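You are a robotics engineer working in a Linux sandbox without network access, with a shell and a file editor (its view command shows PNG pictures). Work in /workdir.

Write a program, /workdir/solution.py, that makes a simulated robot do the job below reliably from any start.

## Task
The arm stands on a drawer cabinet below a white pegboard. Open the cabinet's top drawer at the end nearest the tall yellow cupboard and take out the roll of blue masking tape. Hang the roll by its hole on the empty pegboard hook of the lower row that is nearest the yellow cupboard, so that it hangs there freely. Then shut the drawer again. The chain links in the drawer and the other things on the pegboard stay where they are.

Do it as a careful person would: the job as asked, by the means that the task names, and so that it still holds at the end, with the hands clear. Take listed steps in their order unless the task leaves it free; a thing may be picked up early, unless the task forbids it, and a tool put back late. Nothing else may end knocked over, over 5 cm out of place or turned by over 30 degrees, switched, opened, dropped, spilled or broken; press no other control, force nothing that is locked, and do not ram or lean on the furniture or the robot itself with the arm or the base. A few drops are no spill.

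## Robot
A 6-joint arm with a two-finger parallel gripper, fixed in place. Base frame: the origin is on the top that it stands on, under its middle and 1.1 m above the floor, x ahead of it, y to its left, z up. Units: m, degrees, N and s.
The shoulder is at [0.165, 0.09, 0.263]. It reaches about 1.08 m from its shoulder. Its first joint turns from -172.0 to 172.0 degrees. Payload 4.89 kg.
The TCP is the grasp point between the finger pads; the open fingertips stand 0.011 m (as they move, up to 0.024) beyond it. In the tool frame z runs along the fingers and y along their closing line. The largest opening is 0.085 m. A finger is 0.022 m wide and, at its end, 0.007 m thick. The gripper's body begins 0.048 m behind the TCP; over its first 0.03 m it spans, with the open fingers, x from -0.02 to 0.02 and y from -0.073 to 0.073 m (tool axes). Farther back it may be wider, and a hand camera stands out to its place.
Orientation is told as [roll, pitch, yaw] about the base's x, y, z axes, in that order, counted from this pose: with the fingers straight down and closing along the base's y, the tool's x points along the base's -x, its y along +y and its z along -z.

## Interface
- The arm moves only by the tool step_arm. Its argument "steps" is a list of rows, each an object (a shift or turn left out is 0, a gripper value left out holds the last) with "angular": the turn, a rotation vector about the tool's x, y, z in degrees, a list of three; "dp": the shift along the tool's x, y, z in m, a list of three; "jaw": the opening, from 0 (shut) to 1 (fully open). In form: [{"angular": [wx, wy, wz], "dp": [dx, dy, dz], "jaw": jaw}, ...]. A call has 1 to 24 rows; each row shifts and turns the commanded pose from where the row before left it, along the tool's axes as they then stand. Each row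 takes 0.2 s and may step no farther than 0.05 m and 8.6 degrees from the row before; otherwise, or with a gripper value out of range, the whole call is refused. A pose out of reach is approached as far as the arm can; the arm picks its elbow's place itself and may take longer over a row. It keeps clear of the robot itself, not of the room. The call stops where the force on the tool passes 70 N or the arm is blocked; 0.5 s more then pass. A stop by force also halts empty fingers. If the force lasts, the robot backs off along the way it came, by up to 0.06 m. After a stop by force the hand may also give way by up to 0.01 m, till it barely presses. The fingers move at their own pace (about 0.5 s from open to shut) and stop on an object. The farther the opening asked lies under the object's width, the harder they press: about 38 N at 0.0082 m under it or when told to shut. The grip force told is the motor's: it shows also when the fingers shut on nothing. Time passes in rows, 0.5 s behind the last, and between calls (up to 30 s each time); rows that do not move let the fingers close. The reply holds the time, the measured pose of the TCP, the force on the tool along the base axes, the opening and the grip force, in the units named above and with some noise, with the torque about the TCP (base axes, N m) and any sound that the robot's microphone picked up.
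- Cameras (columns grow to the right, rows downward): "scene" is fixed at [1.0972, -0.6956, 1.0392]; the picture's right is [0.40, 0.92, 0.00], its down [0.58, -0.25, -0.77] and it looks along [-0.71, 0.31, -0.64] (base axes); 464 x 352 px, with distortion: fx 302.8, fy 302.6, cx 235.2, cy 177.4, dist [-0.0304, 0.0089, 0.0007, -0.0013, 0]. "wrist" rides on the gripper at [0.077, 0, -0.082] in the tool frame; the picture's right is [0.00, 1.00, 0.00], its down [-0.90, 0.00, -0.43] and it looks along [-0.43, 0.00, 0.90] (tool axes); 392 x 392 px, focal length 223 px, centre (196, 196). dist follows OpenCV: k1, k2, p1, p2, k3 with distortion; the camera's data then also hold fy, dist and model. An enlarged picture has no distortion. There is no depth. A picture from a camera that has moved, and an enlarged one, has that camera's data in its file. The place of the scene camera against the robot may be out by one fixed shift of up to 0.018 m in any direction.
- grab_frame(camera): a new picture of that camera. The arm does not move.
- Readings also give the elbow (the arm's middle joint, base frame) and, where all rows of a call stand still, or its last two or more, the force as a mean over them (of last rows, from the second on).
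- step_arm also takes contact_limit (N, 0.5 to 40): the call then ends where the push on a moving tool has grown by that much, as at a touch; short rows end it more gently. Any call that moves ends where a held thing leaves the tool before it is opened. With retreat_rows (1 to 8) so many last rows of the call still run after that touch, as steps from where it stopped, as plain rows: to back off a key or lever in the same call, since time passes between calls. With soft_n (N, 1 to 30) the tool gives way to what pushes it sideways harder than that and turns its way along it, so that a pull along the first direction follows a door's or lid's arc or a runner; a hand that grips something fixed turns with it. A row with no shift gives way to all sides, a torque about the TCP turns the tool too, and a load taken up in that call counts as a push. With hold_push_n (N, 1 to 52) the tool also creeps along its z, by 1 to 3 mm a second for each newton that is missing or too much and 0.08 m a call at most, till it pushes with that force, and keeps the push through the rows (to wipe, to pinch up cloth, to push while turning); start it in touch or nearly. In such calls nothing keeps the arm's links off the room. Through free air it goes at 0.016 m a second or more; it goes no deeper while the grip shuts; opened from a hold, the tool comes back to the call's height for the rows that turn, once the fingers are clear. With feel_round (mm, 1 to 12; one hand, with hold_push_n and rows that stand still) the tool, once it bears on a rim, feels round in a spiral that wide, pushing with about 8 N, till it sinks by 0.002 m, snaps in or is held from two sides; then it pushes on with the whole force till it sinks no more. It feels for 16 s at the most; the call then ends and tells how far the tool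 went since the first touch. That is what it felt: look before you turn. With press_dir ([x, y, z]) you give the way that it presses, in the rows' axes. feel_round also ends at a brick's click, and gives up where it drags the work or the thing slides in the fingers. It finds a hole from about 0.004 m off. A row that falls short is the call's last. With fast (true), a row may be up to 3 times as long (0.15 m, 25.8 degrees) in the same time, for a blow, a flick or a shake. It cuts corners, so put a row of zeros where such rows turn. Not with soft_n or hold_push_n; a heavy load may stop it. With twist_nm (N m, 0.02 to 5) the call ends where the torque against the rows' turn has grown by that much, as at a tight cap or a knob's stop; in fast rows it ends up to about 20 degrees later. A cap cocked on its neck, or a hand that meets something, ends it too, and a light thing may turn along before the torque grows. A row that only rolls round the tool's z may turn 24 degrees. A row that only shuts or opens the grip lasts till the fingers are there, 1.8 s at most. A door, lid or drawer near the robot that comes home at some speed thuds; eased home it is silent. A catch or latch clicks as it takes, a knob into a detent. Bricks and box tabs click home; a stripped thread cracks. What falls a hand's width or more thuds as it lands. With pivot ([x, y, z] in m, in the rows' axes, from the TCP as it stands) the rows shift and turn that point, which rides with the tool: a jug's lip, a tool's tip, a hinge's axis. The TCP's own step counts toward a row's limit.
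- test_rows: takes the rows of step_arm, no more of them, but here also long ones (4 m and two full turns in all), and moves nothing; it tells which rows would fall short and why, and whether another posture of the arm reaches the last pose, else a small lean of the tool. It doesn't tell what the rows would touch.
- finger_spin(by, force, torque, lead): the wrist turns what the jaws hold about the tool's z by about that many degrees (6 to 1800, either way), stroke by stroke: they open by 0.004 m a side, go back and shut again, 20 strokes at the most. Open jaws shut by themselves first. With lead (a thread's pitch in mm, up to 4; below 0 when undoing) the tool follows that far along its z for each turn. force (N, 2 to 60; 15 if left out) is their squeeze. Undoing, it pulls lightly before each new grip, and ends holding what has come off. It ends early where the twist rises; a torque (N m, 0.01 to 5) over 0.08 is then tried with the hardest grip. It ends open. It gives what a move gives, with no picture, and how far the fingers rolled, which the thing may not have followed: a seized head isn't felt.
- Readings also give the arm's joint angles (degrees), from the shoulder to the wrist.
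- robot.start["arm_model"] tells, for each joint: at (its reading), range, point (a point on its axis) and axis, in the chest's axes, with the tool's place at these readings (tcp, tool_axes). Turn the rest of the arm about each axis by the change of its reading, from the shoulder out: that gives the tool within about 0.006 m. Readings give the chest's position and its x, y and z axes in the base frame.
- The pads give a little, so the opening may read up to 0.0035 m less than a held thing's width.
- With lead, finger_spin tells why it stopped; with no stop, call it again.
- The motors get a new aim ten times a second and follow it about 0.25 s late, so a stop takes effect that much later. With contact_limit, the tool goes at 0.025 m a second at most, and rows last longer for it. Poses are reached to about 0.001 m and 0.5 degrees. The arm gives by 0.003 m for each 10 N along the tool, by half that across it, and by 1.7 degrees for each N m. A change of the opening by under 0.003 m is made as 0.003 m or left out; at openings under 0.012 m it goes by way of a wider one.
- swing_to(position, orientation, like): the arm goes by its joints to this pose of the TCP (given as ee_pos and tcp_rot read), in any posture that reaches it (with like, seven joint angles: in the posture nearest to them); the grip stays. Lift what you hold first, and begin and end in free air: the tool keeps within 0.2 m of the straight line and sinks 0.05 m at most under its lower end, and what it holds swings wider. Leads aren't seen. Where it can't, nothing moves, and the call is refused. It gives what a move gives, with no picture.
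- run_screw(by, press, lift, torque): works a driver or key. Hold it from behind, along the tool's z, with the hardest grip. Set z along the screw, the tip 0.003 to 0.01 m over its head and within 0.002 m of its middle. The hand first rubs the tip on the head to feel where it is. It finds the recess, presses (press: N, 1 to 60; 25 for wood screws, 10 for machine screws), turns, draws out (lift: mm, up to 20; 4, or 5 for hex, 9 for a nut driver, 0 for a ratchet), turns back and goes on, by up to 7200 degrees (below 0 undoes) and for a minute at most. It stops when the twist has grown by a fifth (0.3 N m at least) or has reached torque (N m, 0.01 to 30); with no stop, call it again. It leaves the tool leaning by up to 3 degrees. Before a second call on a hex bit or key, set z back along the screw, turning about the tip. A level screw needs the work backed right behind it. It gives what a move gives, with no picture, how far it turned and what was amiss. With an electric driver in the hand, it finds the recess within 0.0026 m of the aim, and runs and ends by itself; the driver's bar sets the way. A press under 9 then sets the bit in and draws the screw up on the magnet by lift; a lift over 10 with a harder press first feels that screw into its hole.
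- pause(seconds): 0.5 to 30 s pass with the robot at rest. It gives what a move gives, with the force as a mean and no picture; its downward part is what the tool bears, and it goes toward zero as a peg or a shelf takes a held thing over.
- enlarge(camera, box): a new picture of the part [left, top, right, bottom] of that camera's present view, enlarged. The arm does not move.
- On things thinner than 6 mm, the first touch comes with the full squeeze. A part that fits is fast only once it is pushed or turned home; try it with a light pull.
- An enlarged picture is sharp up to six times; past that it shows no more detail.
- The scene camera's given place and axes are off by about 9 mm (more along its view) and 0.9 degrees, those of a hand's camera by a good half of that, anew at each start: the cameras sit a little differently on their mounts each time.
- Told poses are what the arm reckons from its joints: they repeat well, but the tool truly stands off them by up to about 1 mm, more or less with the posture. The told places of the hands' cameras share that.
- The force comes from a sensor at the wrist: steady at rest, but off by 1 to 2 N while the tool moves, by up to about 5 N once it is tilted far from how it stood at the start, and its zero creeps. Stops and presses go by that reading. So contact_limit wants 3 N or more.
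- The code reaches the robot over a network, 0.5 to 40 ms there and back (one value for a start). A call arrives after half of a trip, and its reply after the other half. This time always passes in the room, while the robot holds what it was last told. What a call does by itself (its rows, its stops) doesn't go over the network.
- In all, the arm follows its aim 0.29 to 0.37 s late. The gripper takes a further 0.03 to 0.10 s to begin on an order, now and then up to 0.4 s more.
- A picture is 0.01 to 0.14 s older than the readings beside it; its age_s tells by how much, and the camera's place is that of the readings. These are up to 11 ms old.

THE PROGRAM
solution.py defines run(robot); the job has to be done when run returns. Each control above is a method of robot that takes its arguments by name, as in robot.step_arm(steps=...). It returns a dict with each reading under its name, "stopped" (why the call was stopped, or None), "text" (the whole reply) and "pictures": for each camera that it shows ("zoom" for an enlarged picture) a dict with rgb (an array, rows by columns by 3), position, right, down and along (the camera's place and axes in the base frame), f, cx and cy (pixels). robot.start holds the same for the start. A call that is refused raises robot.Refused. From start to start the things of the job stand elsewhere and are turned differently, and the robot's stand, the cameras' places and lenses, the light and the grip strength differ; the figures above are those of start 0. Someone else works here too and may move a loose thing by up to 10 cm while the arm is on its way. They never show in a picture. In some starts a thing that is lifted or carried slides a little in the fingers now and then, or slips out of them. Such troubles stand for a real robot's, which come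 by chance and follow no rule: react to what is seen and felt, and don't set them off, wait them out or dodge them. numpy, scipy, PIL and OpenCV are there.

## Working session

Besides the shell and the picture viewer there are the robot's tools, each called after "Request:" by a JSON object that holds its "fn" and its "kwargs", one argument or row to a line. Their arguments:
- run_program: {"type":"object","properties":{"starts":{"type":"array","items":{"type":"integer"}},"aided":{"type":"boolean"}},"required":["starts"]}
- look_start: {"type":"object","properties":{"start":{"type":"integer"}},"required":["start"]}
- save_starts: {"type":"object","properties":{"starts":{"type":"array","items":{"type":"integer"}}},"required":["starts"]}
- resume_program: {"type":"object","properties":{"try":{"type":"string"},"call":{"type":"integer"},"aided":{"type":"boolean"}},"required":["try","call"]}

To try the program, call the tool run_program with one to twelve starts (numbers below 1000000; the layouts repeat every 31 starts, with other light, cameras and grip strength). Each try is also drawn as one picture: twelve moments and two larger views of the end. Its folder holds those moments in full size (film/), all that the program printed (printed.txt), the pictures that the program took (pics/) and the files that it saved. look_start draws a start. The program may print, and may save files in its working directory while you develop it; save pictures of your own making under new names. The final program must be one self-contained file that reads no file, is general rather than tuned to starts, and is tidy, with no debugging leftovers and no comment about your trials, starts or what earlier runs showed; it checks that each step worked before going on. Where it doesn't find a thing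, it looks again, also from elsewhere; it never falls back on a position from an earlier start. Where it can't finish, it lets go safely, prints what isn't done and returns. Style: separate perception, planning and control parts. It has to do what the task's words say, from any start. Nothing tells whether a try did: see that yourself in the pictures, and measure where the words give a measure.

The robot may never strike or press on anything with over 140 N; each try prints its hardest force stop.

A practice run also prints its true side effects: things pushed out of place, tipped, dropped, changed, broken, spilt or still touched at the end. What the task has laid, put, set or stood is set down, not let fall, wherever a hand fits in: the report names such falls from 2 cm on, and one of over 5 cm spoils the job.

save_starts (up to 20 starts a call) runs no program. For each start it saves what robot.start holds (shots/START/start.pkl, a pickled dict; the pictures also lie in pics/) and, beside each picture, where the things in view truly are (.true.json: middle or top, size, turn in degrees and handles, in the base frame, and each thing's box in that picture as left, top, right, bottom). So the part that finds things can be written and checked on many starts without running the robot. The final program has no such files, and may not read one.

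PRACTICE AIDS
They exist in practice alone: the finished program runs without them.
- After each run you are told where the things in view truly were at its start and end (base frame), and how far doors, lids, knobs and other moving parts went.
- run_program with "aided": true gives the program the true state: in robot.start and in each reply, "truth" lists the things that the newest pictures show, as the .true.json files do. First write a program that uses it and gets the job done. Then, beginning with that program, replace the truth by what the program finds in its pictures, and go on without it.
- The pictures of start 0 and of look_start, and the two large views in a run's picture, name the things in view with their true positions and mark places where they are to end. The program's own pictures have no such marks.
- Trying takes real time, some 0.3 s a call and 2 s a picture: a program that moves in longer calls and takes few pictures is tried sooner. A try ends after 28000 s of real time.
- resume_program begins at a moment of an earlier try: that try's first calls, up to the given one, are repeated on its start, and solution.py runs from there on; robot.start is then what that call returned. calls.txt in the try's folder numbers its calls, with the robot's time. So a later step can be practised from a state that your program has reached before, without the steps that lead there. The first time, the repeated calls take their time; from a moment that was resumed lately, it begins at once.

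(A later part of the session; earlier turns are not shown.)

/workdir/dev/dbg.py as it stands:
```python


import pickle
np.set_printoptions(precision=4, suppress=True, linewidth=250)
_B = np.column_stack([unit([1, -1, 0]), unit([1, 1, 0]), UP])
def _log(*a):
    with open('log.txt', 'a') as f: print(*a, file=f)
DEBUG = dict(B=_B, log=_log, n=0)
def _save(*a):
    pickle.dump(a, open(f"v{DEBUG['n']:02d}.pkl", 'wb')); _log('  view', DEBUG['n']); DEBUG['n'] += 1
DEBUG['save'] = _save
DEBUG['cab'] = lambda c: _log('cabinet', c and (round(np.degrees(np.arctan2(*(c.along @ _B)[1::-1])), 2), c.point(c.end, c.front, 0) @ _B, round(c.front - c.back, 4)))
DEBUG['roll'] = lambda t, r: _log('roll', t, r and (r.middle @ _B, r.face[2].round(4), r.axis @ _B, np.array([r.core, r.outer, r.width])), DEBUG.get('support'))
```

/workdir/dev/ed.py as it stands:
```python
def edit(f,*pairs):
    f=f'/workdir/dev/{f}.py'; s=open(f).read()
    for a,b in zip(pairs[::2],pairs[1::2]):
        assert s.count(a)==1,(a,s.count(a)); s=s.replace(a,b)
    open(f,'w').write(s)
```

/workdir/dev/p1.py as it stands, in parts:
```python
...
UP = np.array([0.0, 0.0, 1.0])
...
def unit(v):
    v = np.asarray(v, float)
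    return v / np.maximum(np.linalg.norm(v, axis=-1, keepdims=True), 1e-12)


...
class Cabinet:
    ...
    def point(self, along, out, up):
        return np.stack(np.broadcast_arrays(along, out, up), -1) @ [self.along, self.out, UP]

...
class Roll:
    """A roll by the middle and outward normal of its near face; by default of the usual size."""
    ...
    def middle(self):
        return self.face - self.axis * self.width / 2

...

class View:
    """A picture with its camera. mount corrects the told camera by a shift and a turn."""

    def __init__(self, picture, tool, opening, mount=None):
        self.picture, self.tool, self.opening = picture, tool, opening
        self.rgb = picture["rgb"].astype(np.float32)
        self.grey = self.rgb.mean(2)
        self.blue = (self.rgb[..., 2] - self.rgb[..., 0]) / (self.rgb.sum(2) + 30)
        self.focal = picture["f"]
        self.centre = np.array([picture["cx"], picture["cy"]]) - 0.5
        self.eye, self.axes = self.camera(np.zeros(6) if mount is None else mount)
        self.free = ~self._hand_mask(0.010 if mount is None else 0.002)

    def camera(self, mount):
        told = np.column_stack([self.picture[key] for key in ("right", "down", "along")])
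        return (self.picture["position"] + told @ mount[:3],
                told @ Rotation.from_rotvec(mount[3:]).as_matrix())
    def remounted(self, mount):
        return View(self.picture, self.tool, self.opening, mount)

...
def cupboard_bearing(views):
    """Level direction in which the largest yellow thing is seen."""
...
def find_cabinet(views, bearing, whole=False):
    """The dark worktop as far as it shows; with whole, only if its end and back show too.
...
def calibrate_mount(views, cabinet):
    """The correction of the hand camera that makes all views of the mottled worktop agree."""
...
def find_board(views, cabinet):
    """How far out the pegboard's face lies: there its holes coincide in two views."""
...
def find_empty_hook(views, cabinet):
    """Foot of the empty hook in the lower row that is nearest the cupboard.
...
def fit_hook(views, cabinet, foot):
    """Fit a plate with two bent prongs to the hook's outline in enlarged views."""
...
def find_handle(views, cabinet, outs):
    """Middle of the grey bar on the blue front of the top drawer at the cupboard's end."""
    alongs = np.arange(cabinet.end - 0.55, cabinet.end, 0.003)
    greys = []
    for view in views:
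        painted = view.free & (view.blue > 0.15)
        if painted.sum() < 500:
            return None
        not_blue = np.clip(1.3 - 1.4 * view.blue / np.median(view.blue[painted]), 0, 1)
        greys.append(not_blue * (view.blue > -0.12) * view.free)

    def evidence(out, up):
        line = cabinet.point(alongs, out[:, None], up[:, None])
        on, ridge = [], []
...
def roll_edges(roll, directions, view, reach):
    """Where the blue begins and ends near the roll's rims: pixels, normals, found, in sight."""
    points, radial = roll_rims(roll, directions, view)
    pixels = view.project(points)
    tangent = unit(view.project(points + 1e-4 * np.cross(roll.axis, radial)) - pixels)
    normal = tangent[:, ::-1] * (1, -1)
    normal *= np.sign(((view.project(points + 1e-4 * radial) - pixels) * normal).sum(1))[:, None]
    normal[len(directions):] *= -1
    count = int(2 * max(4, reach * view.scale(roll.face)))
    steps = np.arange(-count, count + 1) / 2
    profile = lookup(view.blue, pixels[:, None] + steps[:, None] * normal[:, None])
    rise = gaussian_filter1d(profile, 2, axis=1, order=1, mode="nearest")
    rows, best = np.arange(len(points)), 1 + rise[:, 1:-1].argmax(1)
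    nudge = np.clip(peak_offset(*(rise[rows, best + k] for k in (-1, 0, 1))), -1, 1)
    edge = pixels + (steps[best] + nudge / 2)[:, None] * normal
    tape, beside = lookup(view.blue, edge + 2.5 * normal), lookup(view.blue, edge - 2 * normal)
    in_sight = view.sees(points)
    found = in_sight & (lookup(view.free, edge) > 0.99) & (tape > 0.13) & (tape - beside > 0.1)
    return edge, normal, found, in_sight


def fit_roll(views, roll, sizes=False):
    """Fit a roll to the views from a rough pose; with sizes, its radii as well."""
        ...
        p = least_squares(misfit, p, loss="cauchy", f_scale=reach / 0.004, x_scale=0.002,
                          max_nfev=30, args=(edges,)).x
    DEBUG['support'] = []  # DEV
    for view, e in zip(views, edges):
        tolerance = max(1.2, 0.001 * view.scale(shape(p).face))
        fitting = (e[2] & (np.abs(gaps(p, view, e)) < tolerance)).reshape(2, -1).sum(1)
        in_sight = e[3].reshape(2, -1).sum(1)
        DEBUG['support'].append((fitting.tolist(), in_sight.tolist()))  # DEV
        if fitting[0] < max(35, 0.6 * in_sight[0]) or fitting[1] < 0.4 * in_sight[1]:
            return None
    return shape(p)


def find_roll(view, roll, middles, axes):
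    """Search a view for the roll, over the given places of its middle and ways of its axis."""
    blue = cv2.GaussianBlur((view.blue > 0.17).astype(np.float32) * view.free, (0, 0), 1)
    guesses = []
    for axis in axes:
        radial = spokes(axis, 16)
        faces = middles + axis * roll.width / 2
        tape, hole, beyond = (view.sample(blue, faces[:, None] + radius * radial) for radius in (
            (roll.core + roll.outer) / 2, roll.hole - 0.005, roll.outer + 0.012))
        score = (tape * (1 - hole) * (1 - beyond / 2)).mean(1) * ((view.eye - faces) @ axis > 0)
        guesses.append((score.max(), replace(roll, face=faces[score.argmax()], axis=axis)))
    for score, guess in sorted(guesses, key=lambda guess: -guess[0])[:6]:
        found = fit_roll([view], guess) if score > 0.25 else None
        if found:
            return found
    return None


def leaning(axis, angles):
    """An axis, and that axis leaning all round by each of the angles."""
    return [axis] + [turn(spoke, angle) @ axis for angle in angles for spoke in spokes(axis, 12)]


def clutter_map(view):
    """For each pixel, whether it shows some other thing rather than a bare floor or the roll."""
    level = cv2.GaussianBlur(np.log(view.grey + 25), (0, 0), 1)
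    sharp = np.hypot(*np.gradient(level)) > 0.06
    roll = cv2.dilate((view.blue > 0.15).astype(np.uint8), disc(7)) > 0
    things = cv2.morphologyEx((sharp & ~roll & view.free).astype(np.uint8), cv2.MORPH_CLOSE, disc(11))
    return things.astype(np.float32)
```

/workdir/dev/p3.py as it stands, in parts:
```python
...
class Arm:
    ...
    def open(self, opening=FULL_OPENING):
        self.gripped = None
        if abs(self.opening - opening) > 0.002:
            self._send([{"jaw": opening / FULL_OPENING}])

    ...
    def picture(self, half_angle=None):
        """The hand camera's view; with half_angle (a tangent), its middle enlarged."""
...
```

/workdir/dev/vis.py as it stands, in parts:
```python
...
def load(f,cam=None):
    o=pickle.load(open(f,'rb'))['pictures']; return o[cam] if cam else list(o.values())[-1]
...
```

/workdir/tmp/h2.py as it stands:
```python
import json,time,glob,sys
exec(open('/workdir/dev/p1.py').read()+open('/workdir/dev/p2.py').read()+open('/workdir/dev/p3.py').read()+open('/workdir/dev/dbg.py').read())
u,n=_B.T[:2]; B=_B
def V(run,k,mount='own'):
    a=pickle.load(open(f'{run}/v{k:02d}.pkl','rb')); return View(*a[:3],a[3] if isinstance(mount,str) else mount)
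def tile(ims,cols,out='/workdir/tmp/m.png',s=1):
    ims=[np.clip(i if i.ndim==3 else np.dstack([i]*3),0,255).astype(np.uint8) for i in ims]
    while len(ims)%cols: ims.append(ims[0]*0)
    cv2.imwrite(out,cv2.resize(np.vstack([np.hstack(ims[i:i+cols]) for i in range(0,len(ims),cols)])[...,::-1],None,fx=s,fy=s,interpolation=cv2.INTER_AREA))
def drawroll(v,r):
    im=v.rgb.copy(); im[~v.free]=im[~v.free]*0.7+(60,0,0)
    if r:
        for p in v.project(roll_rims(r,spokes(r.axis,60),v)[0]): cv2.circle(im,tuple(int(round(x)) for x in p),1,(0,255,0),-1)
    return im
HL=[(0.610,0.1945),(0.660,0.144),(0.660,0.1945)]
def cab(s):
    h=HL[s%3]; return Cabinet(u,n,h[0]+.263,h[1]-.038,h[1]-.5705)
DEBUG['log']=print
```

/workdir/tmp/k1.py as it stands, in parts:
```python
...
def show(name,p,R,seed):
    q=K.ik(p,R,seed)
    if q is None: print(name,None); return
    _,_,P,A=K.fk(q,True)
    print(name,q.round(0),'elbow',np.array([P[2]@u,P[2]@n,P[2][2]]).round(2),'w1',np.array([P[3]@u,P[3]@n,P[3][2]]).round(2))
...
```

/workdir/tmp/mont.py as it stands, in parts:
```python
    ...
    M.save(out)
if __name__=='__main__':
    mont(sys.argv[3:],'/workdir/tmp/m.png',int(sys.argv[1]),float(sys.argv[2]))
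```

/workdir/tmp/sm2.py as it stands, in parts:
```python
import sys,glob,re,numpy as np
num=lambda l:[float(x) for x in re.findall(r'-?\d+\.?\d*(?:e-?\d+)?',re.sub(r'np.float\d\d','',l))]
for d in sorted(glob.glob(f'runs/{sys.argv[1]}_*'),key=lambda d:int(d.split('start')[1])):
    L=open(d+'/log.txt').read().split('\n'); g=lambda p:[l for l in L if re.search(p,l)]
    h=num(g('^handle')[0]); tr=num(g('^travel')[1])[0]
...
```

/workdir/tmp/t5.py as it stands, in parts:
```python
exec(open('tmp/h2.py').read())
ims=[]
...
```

View /workdir/tmp/m.png

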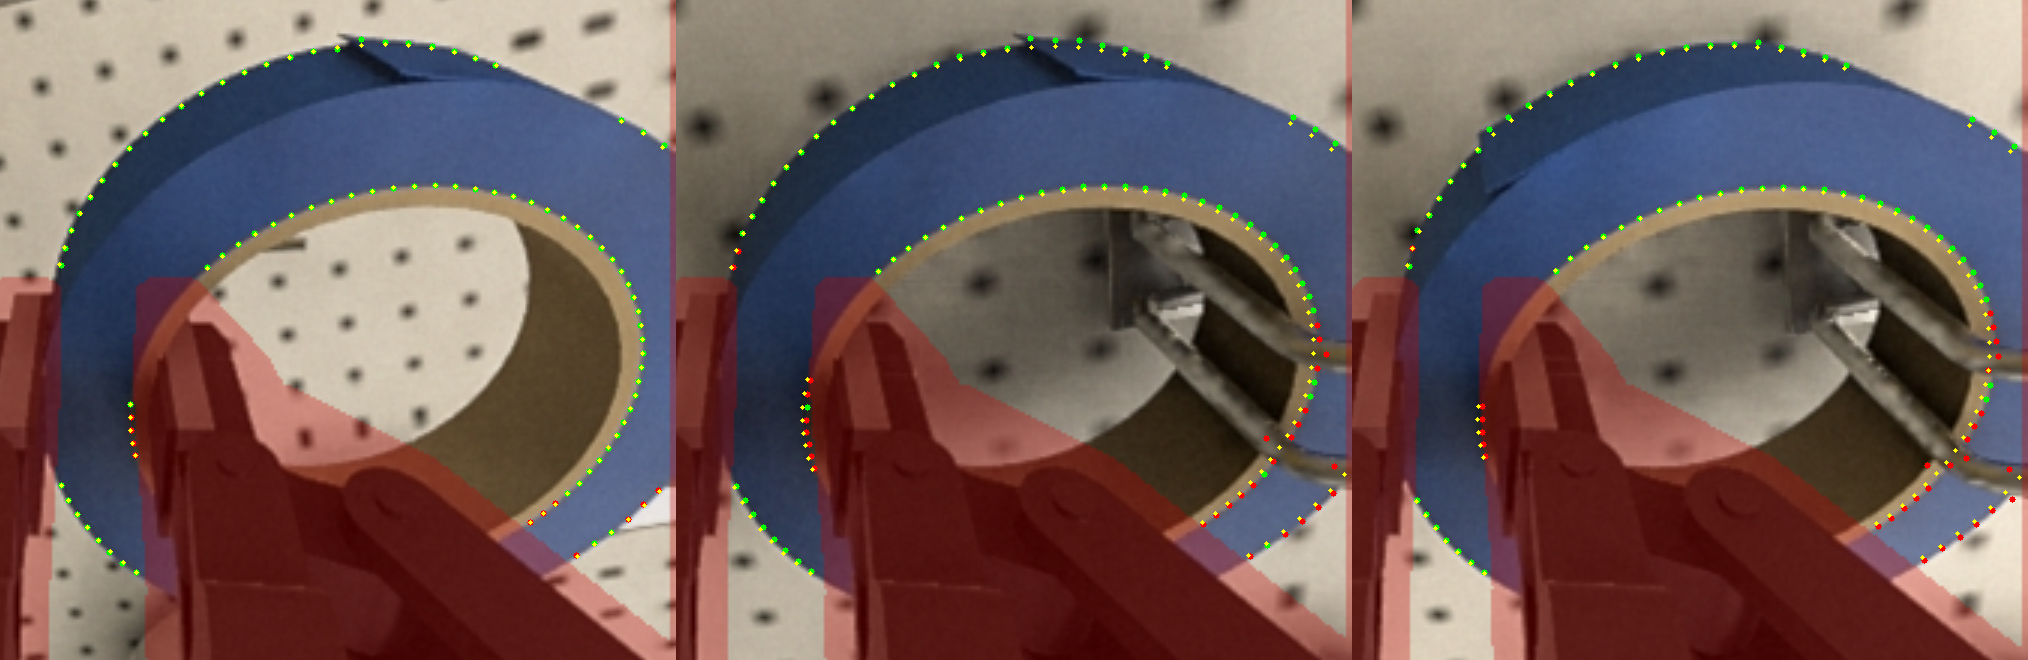

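```bash
cd /workdir && python3 - <<'E'
exec(open('dev/ed.py').read())
edit('p1','''        self.rgb = picture["rgb"].astype(np.float32)
        self.grey = self.rgb.mean(2)
        self.blue = (self.rgb[..., 2] - self.rgb[..., 0]) / (self.rgb.sum(2) + 30)
''','','''0.010 if mount is None else 0.002)
''','''0.010 if mount is None else 0.002)
        self.rgb = white_balanced(picture["rgb"].astype(np.float32), ~self.free)
        self.grey = self.rgb.mean(2)
        self.blue = (self.rgb[..., 2] - self.rgb[..., 0]) / (self.rgb.sum(2) + 30)
''','''class View:''','''def white_balanced(rgb, neutral):
    """A picture without the colour cast that its neutral pixels, such as the hand's, show."""
    samples = rgb[neutral] + 3
    return rgb / np.median(samples / samples.mean(1, keepdims=True), axis=0)


class View:''',
'(tape > 0.13) & (tape - beside > 0.1)','(tape > 0.1) & (tape - beside > 0.07)',
'fitting[0] < max(35, 0.6 * in_sight[0])','fitting[0] < max(26, 0.6 * in_sight[0])',
'view.free & (view.blue > 0.15)','view.free & (view.blue > 0.12)',
'(view.blue > 0.17)','(view.blue > 0.14)','cv2.dilate((view.blue > 0.15)','cv2.dilate((view.blue > 0.14)')
E
cat > tmp/t6.py <<'E'
exec(open('tmp/h2.py').read())
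import re
from multiprocessing import Pool
cv2.setNumThreads(1)
MODS={'plain':{},'warm':dict(g=(1.12,1,.85)),'cold':dict(g=(.85,1,1.15)),'dark':dict(g=.55,s=2),'bright':dict(g=1.35),'blur':dict(b=1.2),'noise':dict(s=6),'green':dict(g=(.92,1.1,.92))}
def one(a):
    d,mod=a; m=MODS[mod]; rng=np.random.default_rng(0)
    L=open(d+'/log.txt').read().split('\n')
    def W(k,mount='own'):
        p,t,o,mm=pickle.load(open(f'{d}/v{k:02d}.pkl','rb')); im=p['rgb'].astype(np.float32)
        if 'b' in m: im=cv2.GaussianBlur(im,(0,0),m['b'])
        p['rgb']=np.clip(im*np.array(m.get('g',1))+rng.normal(0,m.get('s',0),im.shape),0,255).round().astype(np.uint8)
        return View(p,t,o,mm if isinstance(mount,str) else mount)
    def views(pat):
        k=None;out=[]
        for l in L:
            if l.startswith('  view'): k=int(l.split()[1])
            if re.match(pat,l): out.append((k,l))
        return out
    num=lambda l:np.array([float(x) for x in re.findall(r'-?\d+\.?\d*(?:e-?\d+)?',re.sub(r'np.float\d\d','',l))])
    f=num(views('foot')[-1][1]); lay=int(np.argmin([np.hypot(h[0]+.108-f[0],h[1]-.5705-f[1]) for h in HL])); T=cab(lay); H=np.array([*HL[lay],-.06])
    r={}
    try:
        v=W(0); c=find_cabinet([v],cupboard_bearing([v])); r['first']=abs(c.along@n)*57
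        vs=[W(k) for k in (1,2,3,4)]; mt=calibrate_mount(vs,T); r['mount']=np.abs(mt-pickle.load(open(f'{d}/v09.pkl','rb'))[3])[:3].max()*1000
        c=find_cabinet([v.remounted(mt) for v in vs],c.along,True); r['ang']=abs(c.along@n)*57
        k=views('board')[0][0]; vs=[W(k-1,mt),W(k,mt)]; c.back=find_board(vs,c); foot=find_empty_hook(vs,c); r['foot']=np.abs(foot@B-(H[0]+.108,T.back,.622)).max()*1000
        k=views('hook')[0][0]; hk=fit_hook([W(k-i,mt) for i in range(3)],c,foot); r['ov']=1-min(DEBUG['overlap']); r['hook']=np.abs((hk.root+hk.bend)/2@B-(H[0]+.108,T.back+.024,.619)).max()*1000
        h=find_handle([W(k+1,mt),W(k+2,mt)],c,c.front+np.arange(.015,.07,.002)); r['hr']=-DEBUG['hr']; r['handle']=np.abs(h@B-H).max()*1000
        for k,l in views('roll overview \\(')[:1]:
            g=c.point(*np.meshgrid(np.arange(c.end-.52,c.end,.006),np.arange(c.front-.05,c.front+.32,.006),-.11)).reshape(-1,3)
            r['over']=np.abs(find_roll(W(k,mt),Roll(UP,UP),g,leaning(UP,(30,60,90))).middle@B-num(l)[:3]).max()*1000
        for k,l in views('roll (near|betw|held|hang).* \\(array'):
            x=num(l); g=Roll(B@(x[:3]+.0125*x[4:7]+.003),unit(B@x[4:7]),x[7],x[8]); key=l.split()[1]
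            r[key]=max(r.get(key,0),np.abs(fit_roll([W(k,mt)],g).middle@B-x[:3]).max()*1000)
    except Exception as e:
        print('FAIL',d,mod,'after',list(r)[-1:],type(e).__name__,DEBUG.get('overlap'),DEBUG.get('hl'),DEBUG.get('hr'),DEBUG.get('support'))
    return r
if __name__=='__main__':
    ds=sorted(sum((glob.glob(f'runs/{p}_*') for p in sys.argv[1].split(',')),[]))
    with Pool() as P:
        for mod in sys.argv[2:] or MODS:
            R=P.map(one,[(d,mod) for d in ds]); keys=max(R,key=len)
            print(mod,' '.join('%s %.2f/%.2f'%(k,np.median([r[k] for r in R if k in r]),max(r[k] for r in R if k in r)) for k in keys),flush=True)
E
nproc; time OMP_NUM_THREADS=1 OPENBLAS_NUM_THREADS=1 python3 tmp/t6.py 009,010
```

```text
2
plain 
warm 
cold 
dark 
bright 
blur 
noise 
green 
FAIL runs/009_start13 plain after [] AttributeError None None None None
FAIL runs/009_start14 plain after [] AttributeError None None None None
FAIL runs/009_start38 plain after [] AttributeError None None None None
FAIL runs/009_start7 plain after [] AttributeError None None None None
FAIL runs/009_start8 plain after [] AttributeError None None None None
FAIL runs/009_start9 plain after [] AttributeError None None None None
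FAIL runs/010_start100 plain after [] AttributeError None None None None
FAIL runs/010_start101 plain after [] AttributeError None None None None
FAIL runs/010_start102 plain after [] AttributeError None None None None
FAIL runs/010_start106 plain after [] AttributeError None None None None
FAIL runs/010_start107 plain after [] AttributeError None None None None
FAIL runs/010_start108 plain after [] AttributeError None None None None
FAIL runs/009_start10 warm after [] AttributeError None None None None
FAIL runs/009_start11 warm after [] AttributeError None None None None
FAIL runs/009_start12 warm after [] AttributeError None None None None
FAIL runs/009_start7 warm after [] AttributeError None None None None
FAIL runs/009_start8 warm after [] AttributeError None None None None
FAIL runs/009_start9 warm after [] AttributeError None None None None
FAIL runs/010_start103 warm after [] AttributeError None None None None
FAIL runs/010_start104 warm after [] AttributeError None None None None
FAIL runs/010_start105 warm after [] AttributeError None None None None
FAIL runs/010_start109 warm after [] AttributeError None None None None
FAIL runs/010_start110 warm after [] AttributeError None None None None
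FAIL runs/010_start111 warm after [] AttributeError None None None None
FAIL runs/009_start13 cold after [] AttributeError None None None None
FAIL runs/009_start14 cold after [] AttributeError None None None None
FAIL runs/009_start38 cold after [] AttributeError None None None None
FAIL runs/009_start7 cold after [] AttributeError None None None None
FAIL runs/009_start8 cold after [] AttributeError None None None None
FAIL runs/009_start9 cold after [] AttributeError None None None None
FAIL runs/010_start103 cold after [] AttributeError None None None None
FAIL runs/010_start104 cold after [] AttributeError None None None None
FAIL runs/010_start105 cold after [] AttributeError None None None None
FAIL runs/010_start109 cold after [] AttributeError None None None None
FAIL runs/010_start110 cold after [] AttributeError None None None None
FAIL runs/010_start111 cold after [] AttributeError None None None None
FAIL runs/009_start13 dark after [] AttributeError None None None None
FAIL runs/009_start14 dark after [] AttributeError None None None None
FAIL runs/009_start38 dark after [] AttributeError None None None None
FAIL runs/009_start7 dark after [] AttributeError None None None None
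FAIL runs/009_start8 dark after [] AttributeError None None None None
FAIL runs/009_start9 dark after [] AttributeError None None None None
FAIL runs/010_start100 dark after [] AttributeError None None None None
FAIL runs/010_start101 dark after [] AttributeError None None None None
FAIL runs/010_start102 dark after [] AttributeError None None None None
FAIL runs/010_start106 dark after [] AttributeError None None None None
FAIL runs/010_start107 dark after [] AttributeError None None None None
FAIL runs/010_start108 dark after [] AttributeError None None None None
FAIL runs/009_start10 bright after [] AttributeError None None None None
FAIL runs/009_start11 bright after [] AttributeError None None None None
FAIL runs/009_start12 bright after [] AttributeError None None None None
FAIL runs/009_start4 bright after [] AttributeError None None None None
FAIL runs/009_start5 bright after [] AttributeError None None None None
FAIL runs/009_start6 bright after [] AttributeError None None None None
FAIL runs/010_start100 bright after [] AttributeError None None None None
FAIL runs/010_start101 bright after [] AttributeError None None None None
FAIL runs/010_start102 bright after [] AttributeError None None None None
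FAIL runs/010_start106 bright after [] AttributeError None None None None
FAIL runs/010_start107 bright after [] AttributeError None None None None
FAIL runs/010_start108 bright after [] AttributeError None None None None
FAIL runs/009_start10 blur after [] AttributeError None None None None
FAIL runs/009_start11 blur after [] AttributeError None None None None
FAIL runs/009_start12 blur after [] AttributeError None None None None
FAIL runs/009_start4 blur after [] AttributeError None None None None
FAIL runs/009_start5 blur after [] AttributeError None None None None
FAIL runs/009_start6 blur after [] AttributeError None None None None
FAIL runs/010_start100 blur after [] AttributeError None None None None
FAIL runs/010_start101 blur after [] AttributeError None None None None
FAIL runs/010_start102 blur after [] AttributeError None None None None
FAIL runs/010_start106 blur after [] AttributeError None None None None
FAIL runs/010_start107 blur after [] AttributeError None None None None
FAIL runs/010_start108 blur after [] AttributeError None None None None
FAIL runs/009_start10 noise after [] AttributeError None None None None
FAIL runs/009_start11 noise after [] AttributeError None None None None
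FAIL runs/009_start12 noise after [] AttributeError None None None None
FAIL runs/009_start7 noise after [] AttributeError None None None None
FAIL runs/009_start8 noise after [] AttributeError None None None None
FAIL runs/009_start9 noise after [] AttributeError None None None None
FAIL runs/010_start103 noise after [] AttributeError None None None None
FAIL runs/010_start104 noise after [] AttributeError None None None None
FAIL runs/010_start105 noise after [] AttributeError None None None None
FAIL runs/010_start109 noise after [] AttributeError None None None None
FAIL runs/010_start110 noise after [] AttributeError None None None None
FAIL runs/010_start111 noise after [] AttributeError None None None None
FAIL runs/009_start13 green after [] AttributeError None None None None
FAIL runs/009_start14 green after [] AttributeError None None None None
FAIL runs/009_start38 green after [] AttributeError None None None None
FAIL runs/009_start7 green after [] AttributeError None None None None
FAIL runs/009_start8 green after [] AttributeError None None None None
FAIL runs/009_start9 green after [] AttributeError None None None None
FAIL runs/010_start103 green after [] AttributeError None None None None
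FAIL runs/010_start104 green after [] AttributeError None None None None
FAIL runs/010_start105 green after [] AttributeError None None None None
FAIL runs/010_start106 green after [] AttributeError None None None None
FAIL runs/010_start107 green after [] AttributeError None None None None
FAIL runs/010_start108 green after [] AttributeError None None None None
FAIL runs/009_start10 plain after [] AttributeError None None None None
FAIL runs/009_start11 plain after [] AttributeError None None None None
FAIL runs/009_start12 plain after [] AttributeError None None None None
FAIL runs/009_start4 plain after [] AttributeError None None None None
FAIL runs/009_start5 plain after [] AttributeError None None None None
FAIL runs/009_start6 plain after [] AttributeError None None None None
FAIL runs/010_start103 plain after [] AttributeError None None None None
FAIL runs/010_start104 plain after [] AttributeError None None None None
FAIL runs/010_start105 plain after [] AttributeError None None None None
FAIL runs/010_start109 plain after [] AttributeError None None None None
FAIL runs/010_start110 plain after [] AttributeError None None None None
FAIL runs/010_start111 plain after [] AttributeError None None None None
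FAIL runs/009_start13 warm after [] AttributeError None None None None
FAIL runs/009_start14 warm after [] AttributeError None None None None
FAIL runs/009_start38 warm after [] AttributeError None None None None
FAIL runs/009_start4 warm after [] AttributeError None None None None
FAIL runs/009_start5 warm after [] AttributeError None None None None
FAIL runs/009_start6 warm after [] AttributeError None None None None
FAIL runs/010_start100 warm after [] AttributeError None None None None
FAIL runs/010_start101 warm after [] AttributeError None None None None
FAIL runs/010_start102 warm after [] AttributeError None None None None
FAIL runs/010_start106 warm after [] AttributeError None None None None
FAIL runs/010_start107 warm after [] AttributeError None None None None
FAIL runs/010_start108 warm after [] AttributeError None None None None
FAIL runs/009_start10 cold after [] AttributeError None None None None
FAIL runs/009_start11 cold after [] AttributeError None None None None
FAIL runs/009_start12 cold after [] AttributeError None None None None
FAIL runs/009_start4 cold after [] AttributeError None None None None
FAIL runs/009_start5 cold after [] AttributeError None None None None
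FAIL runs/009_start6 cold after [] AttributeError None None None None
FAIL runs/010_start100 cold after [] AttributeError None None None None
FAIL runs/010_start101 cold after [] AttributeError None None None None
FAIL runs/010_start102 cold after [] AttributeError None None None None
FAIL runs/010_start106 cold after [] AttributeError None None None None
FAIL runs/010_start107 cold after [] AttributeError None None None None
FAIL runs/010_start108 cold after [] AttributeError None None None None
FAIL runs/009_start10 dark after [] AttributeError None None None None
FAIL runs/009_start11 dark after [] AttributeError None None None None
FAIL runs/009_start12 dark after [] AttributeError None None None None
FAIL runs/009_start4 dark after [] AttributeError None None None None
FAIL runs/009_start5 dark after [] AttributeError None None None None
FAIL runs/009_start6 dark after [] AttributeError None None None None
FAIL runs/010_start103 dark after [] AttributeError None None None None
FAIL runs/010_start104 dark after [] AttributeError None None None None
FAIL runs/010_start105 dark after [] AttributeError None None None None
FAIL runs/010_start109 dark after [] AttributeError None None None None
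FAIL runs/010_start110 dark after [] AttributeError None None None None
FAIL runs/010_start111 dark after [] AttributeError None None None None
FAIL runs/009_start13 bright after [] AttributeError None None None None
FAIL runs/009_start14 bright after [] AttributeError None None None None
FAIL runs/009_start38 bright after [] AttributeError None None None None
FAIL runs/009_start7 bright after [] AttributeError None None None None
FAIL runs/009_start8 bright after [] AttributeError None None None None
FAIL runs/009_start9 bright after [] AttributeError None None None None
FAIL runs/010_start103 bright after [] AttributeError None None None None
FAIL runs/010_start104 bright after [] AttributeError None None None None
FAIL runs/010_start105 bright after [] AttributeError None None None None
FAIL runs/010_start109 bright after [] AttributeError None None None None
FAIL runs/010_start110 bright after [] AttributeError None None None None
FAIL runs/010_start111 bright after [] AttributeError None None None None
FAIL runs/009_start13 blur after [] AttributeError None None None None
FAIL runs/009_start14 blur after [] AttributeError None None None None
FAIL runs/009_start38 blur after [] AttributeError None None None None
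FAIL runs/009_start7 blur after [] AttributeError None None None None
FAIL runs/009_start8 blur after [] AttributeError None None None None
FAIL runs/009_start9 blur after [] AttributeError None None None None
FAIL runs/010_start103 blur after [] AttributeError None None None None
FAIL runs/010_start104 blur after [] AttributeError None None None None
FAIL runs/010_start105 blur after [] AttributeError None None None None
FAIL runs/010_start109 blur after [] AttributeError None None None None
FAIL runs/010_start110 blur after [] AttributeError None None None None
FAIL runs/010_start111 blur after [] AttributeError None None None None
FAIL runs/009_start13 noise after [] AttributeError None None None None
FAIL runs/009_start14 noise after [] AttributeError None None None None
FAIL runs/009_start38 noise after [] AttributeError None None None None
FAIL runs/009_start4 noise after [] AttributeError None None None None
FAIL runs/009_start5 noise after [] AttributeError None None None None
FAIL runs/009_start6 noise after [] AttributeError None None None None
FAIL runs/010_start100 noise after [] AttributeError None None None None
FAIL runs/010_start101 noise after [] AttributeError None None None None
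FAIL runs/010_start102 noise after [] AttributeError None None None None
FAIL runs/010_start106 noise after [] AttributeError None None None None
FAIL runs/010_start107 noise after [] AttributeError None None None None
FAIL runs/010_start108 noise after [] AttributeError None None None None
FAIL runs/009_start10 green after [] AttributeError None None None None
FAIL runs/009_start11 green after [] AttributeError None None None None
FAIL runs/009_start12 green after [] AttributeError None None None None
FAIL runs/009_start4 green after [] AttributeError None None None None
FAIL runs/009_start5 green after [] AttributeError None None None None
FAIL runs/009_start6 green after [] AttributeError None None None None
FAIL runs/010_start100 green after [] AttributeError None None None None
FAIL runs/010_start101 green after [] AttributeError None None None None
FAIL runs/010_start102 green after [] AttributeError None None None None
FAIL runs/010_start109 green after [] AttributeError None None None None
FAIL runs/010_start110 green after [] AttributeError None None None None
FAIL runs/010_start111 green after [] AttributeError None None None None
real	0m1.515s
user	0m1.924s
sys	0m0.431s
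```

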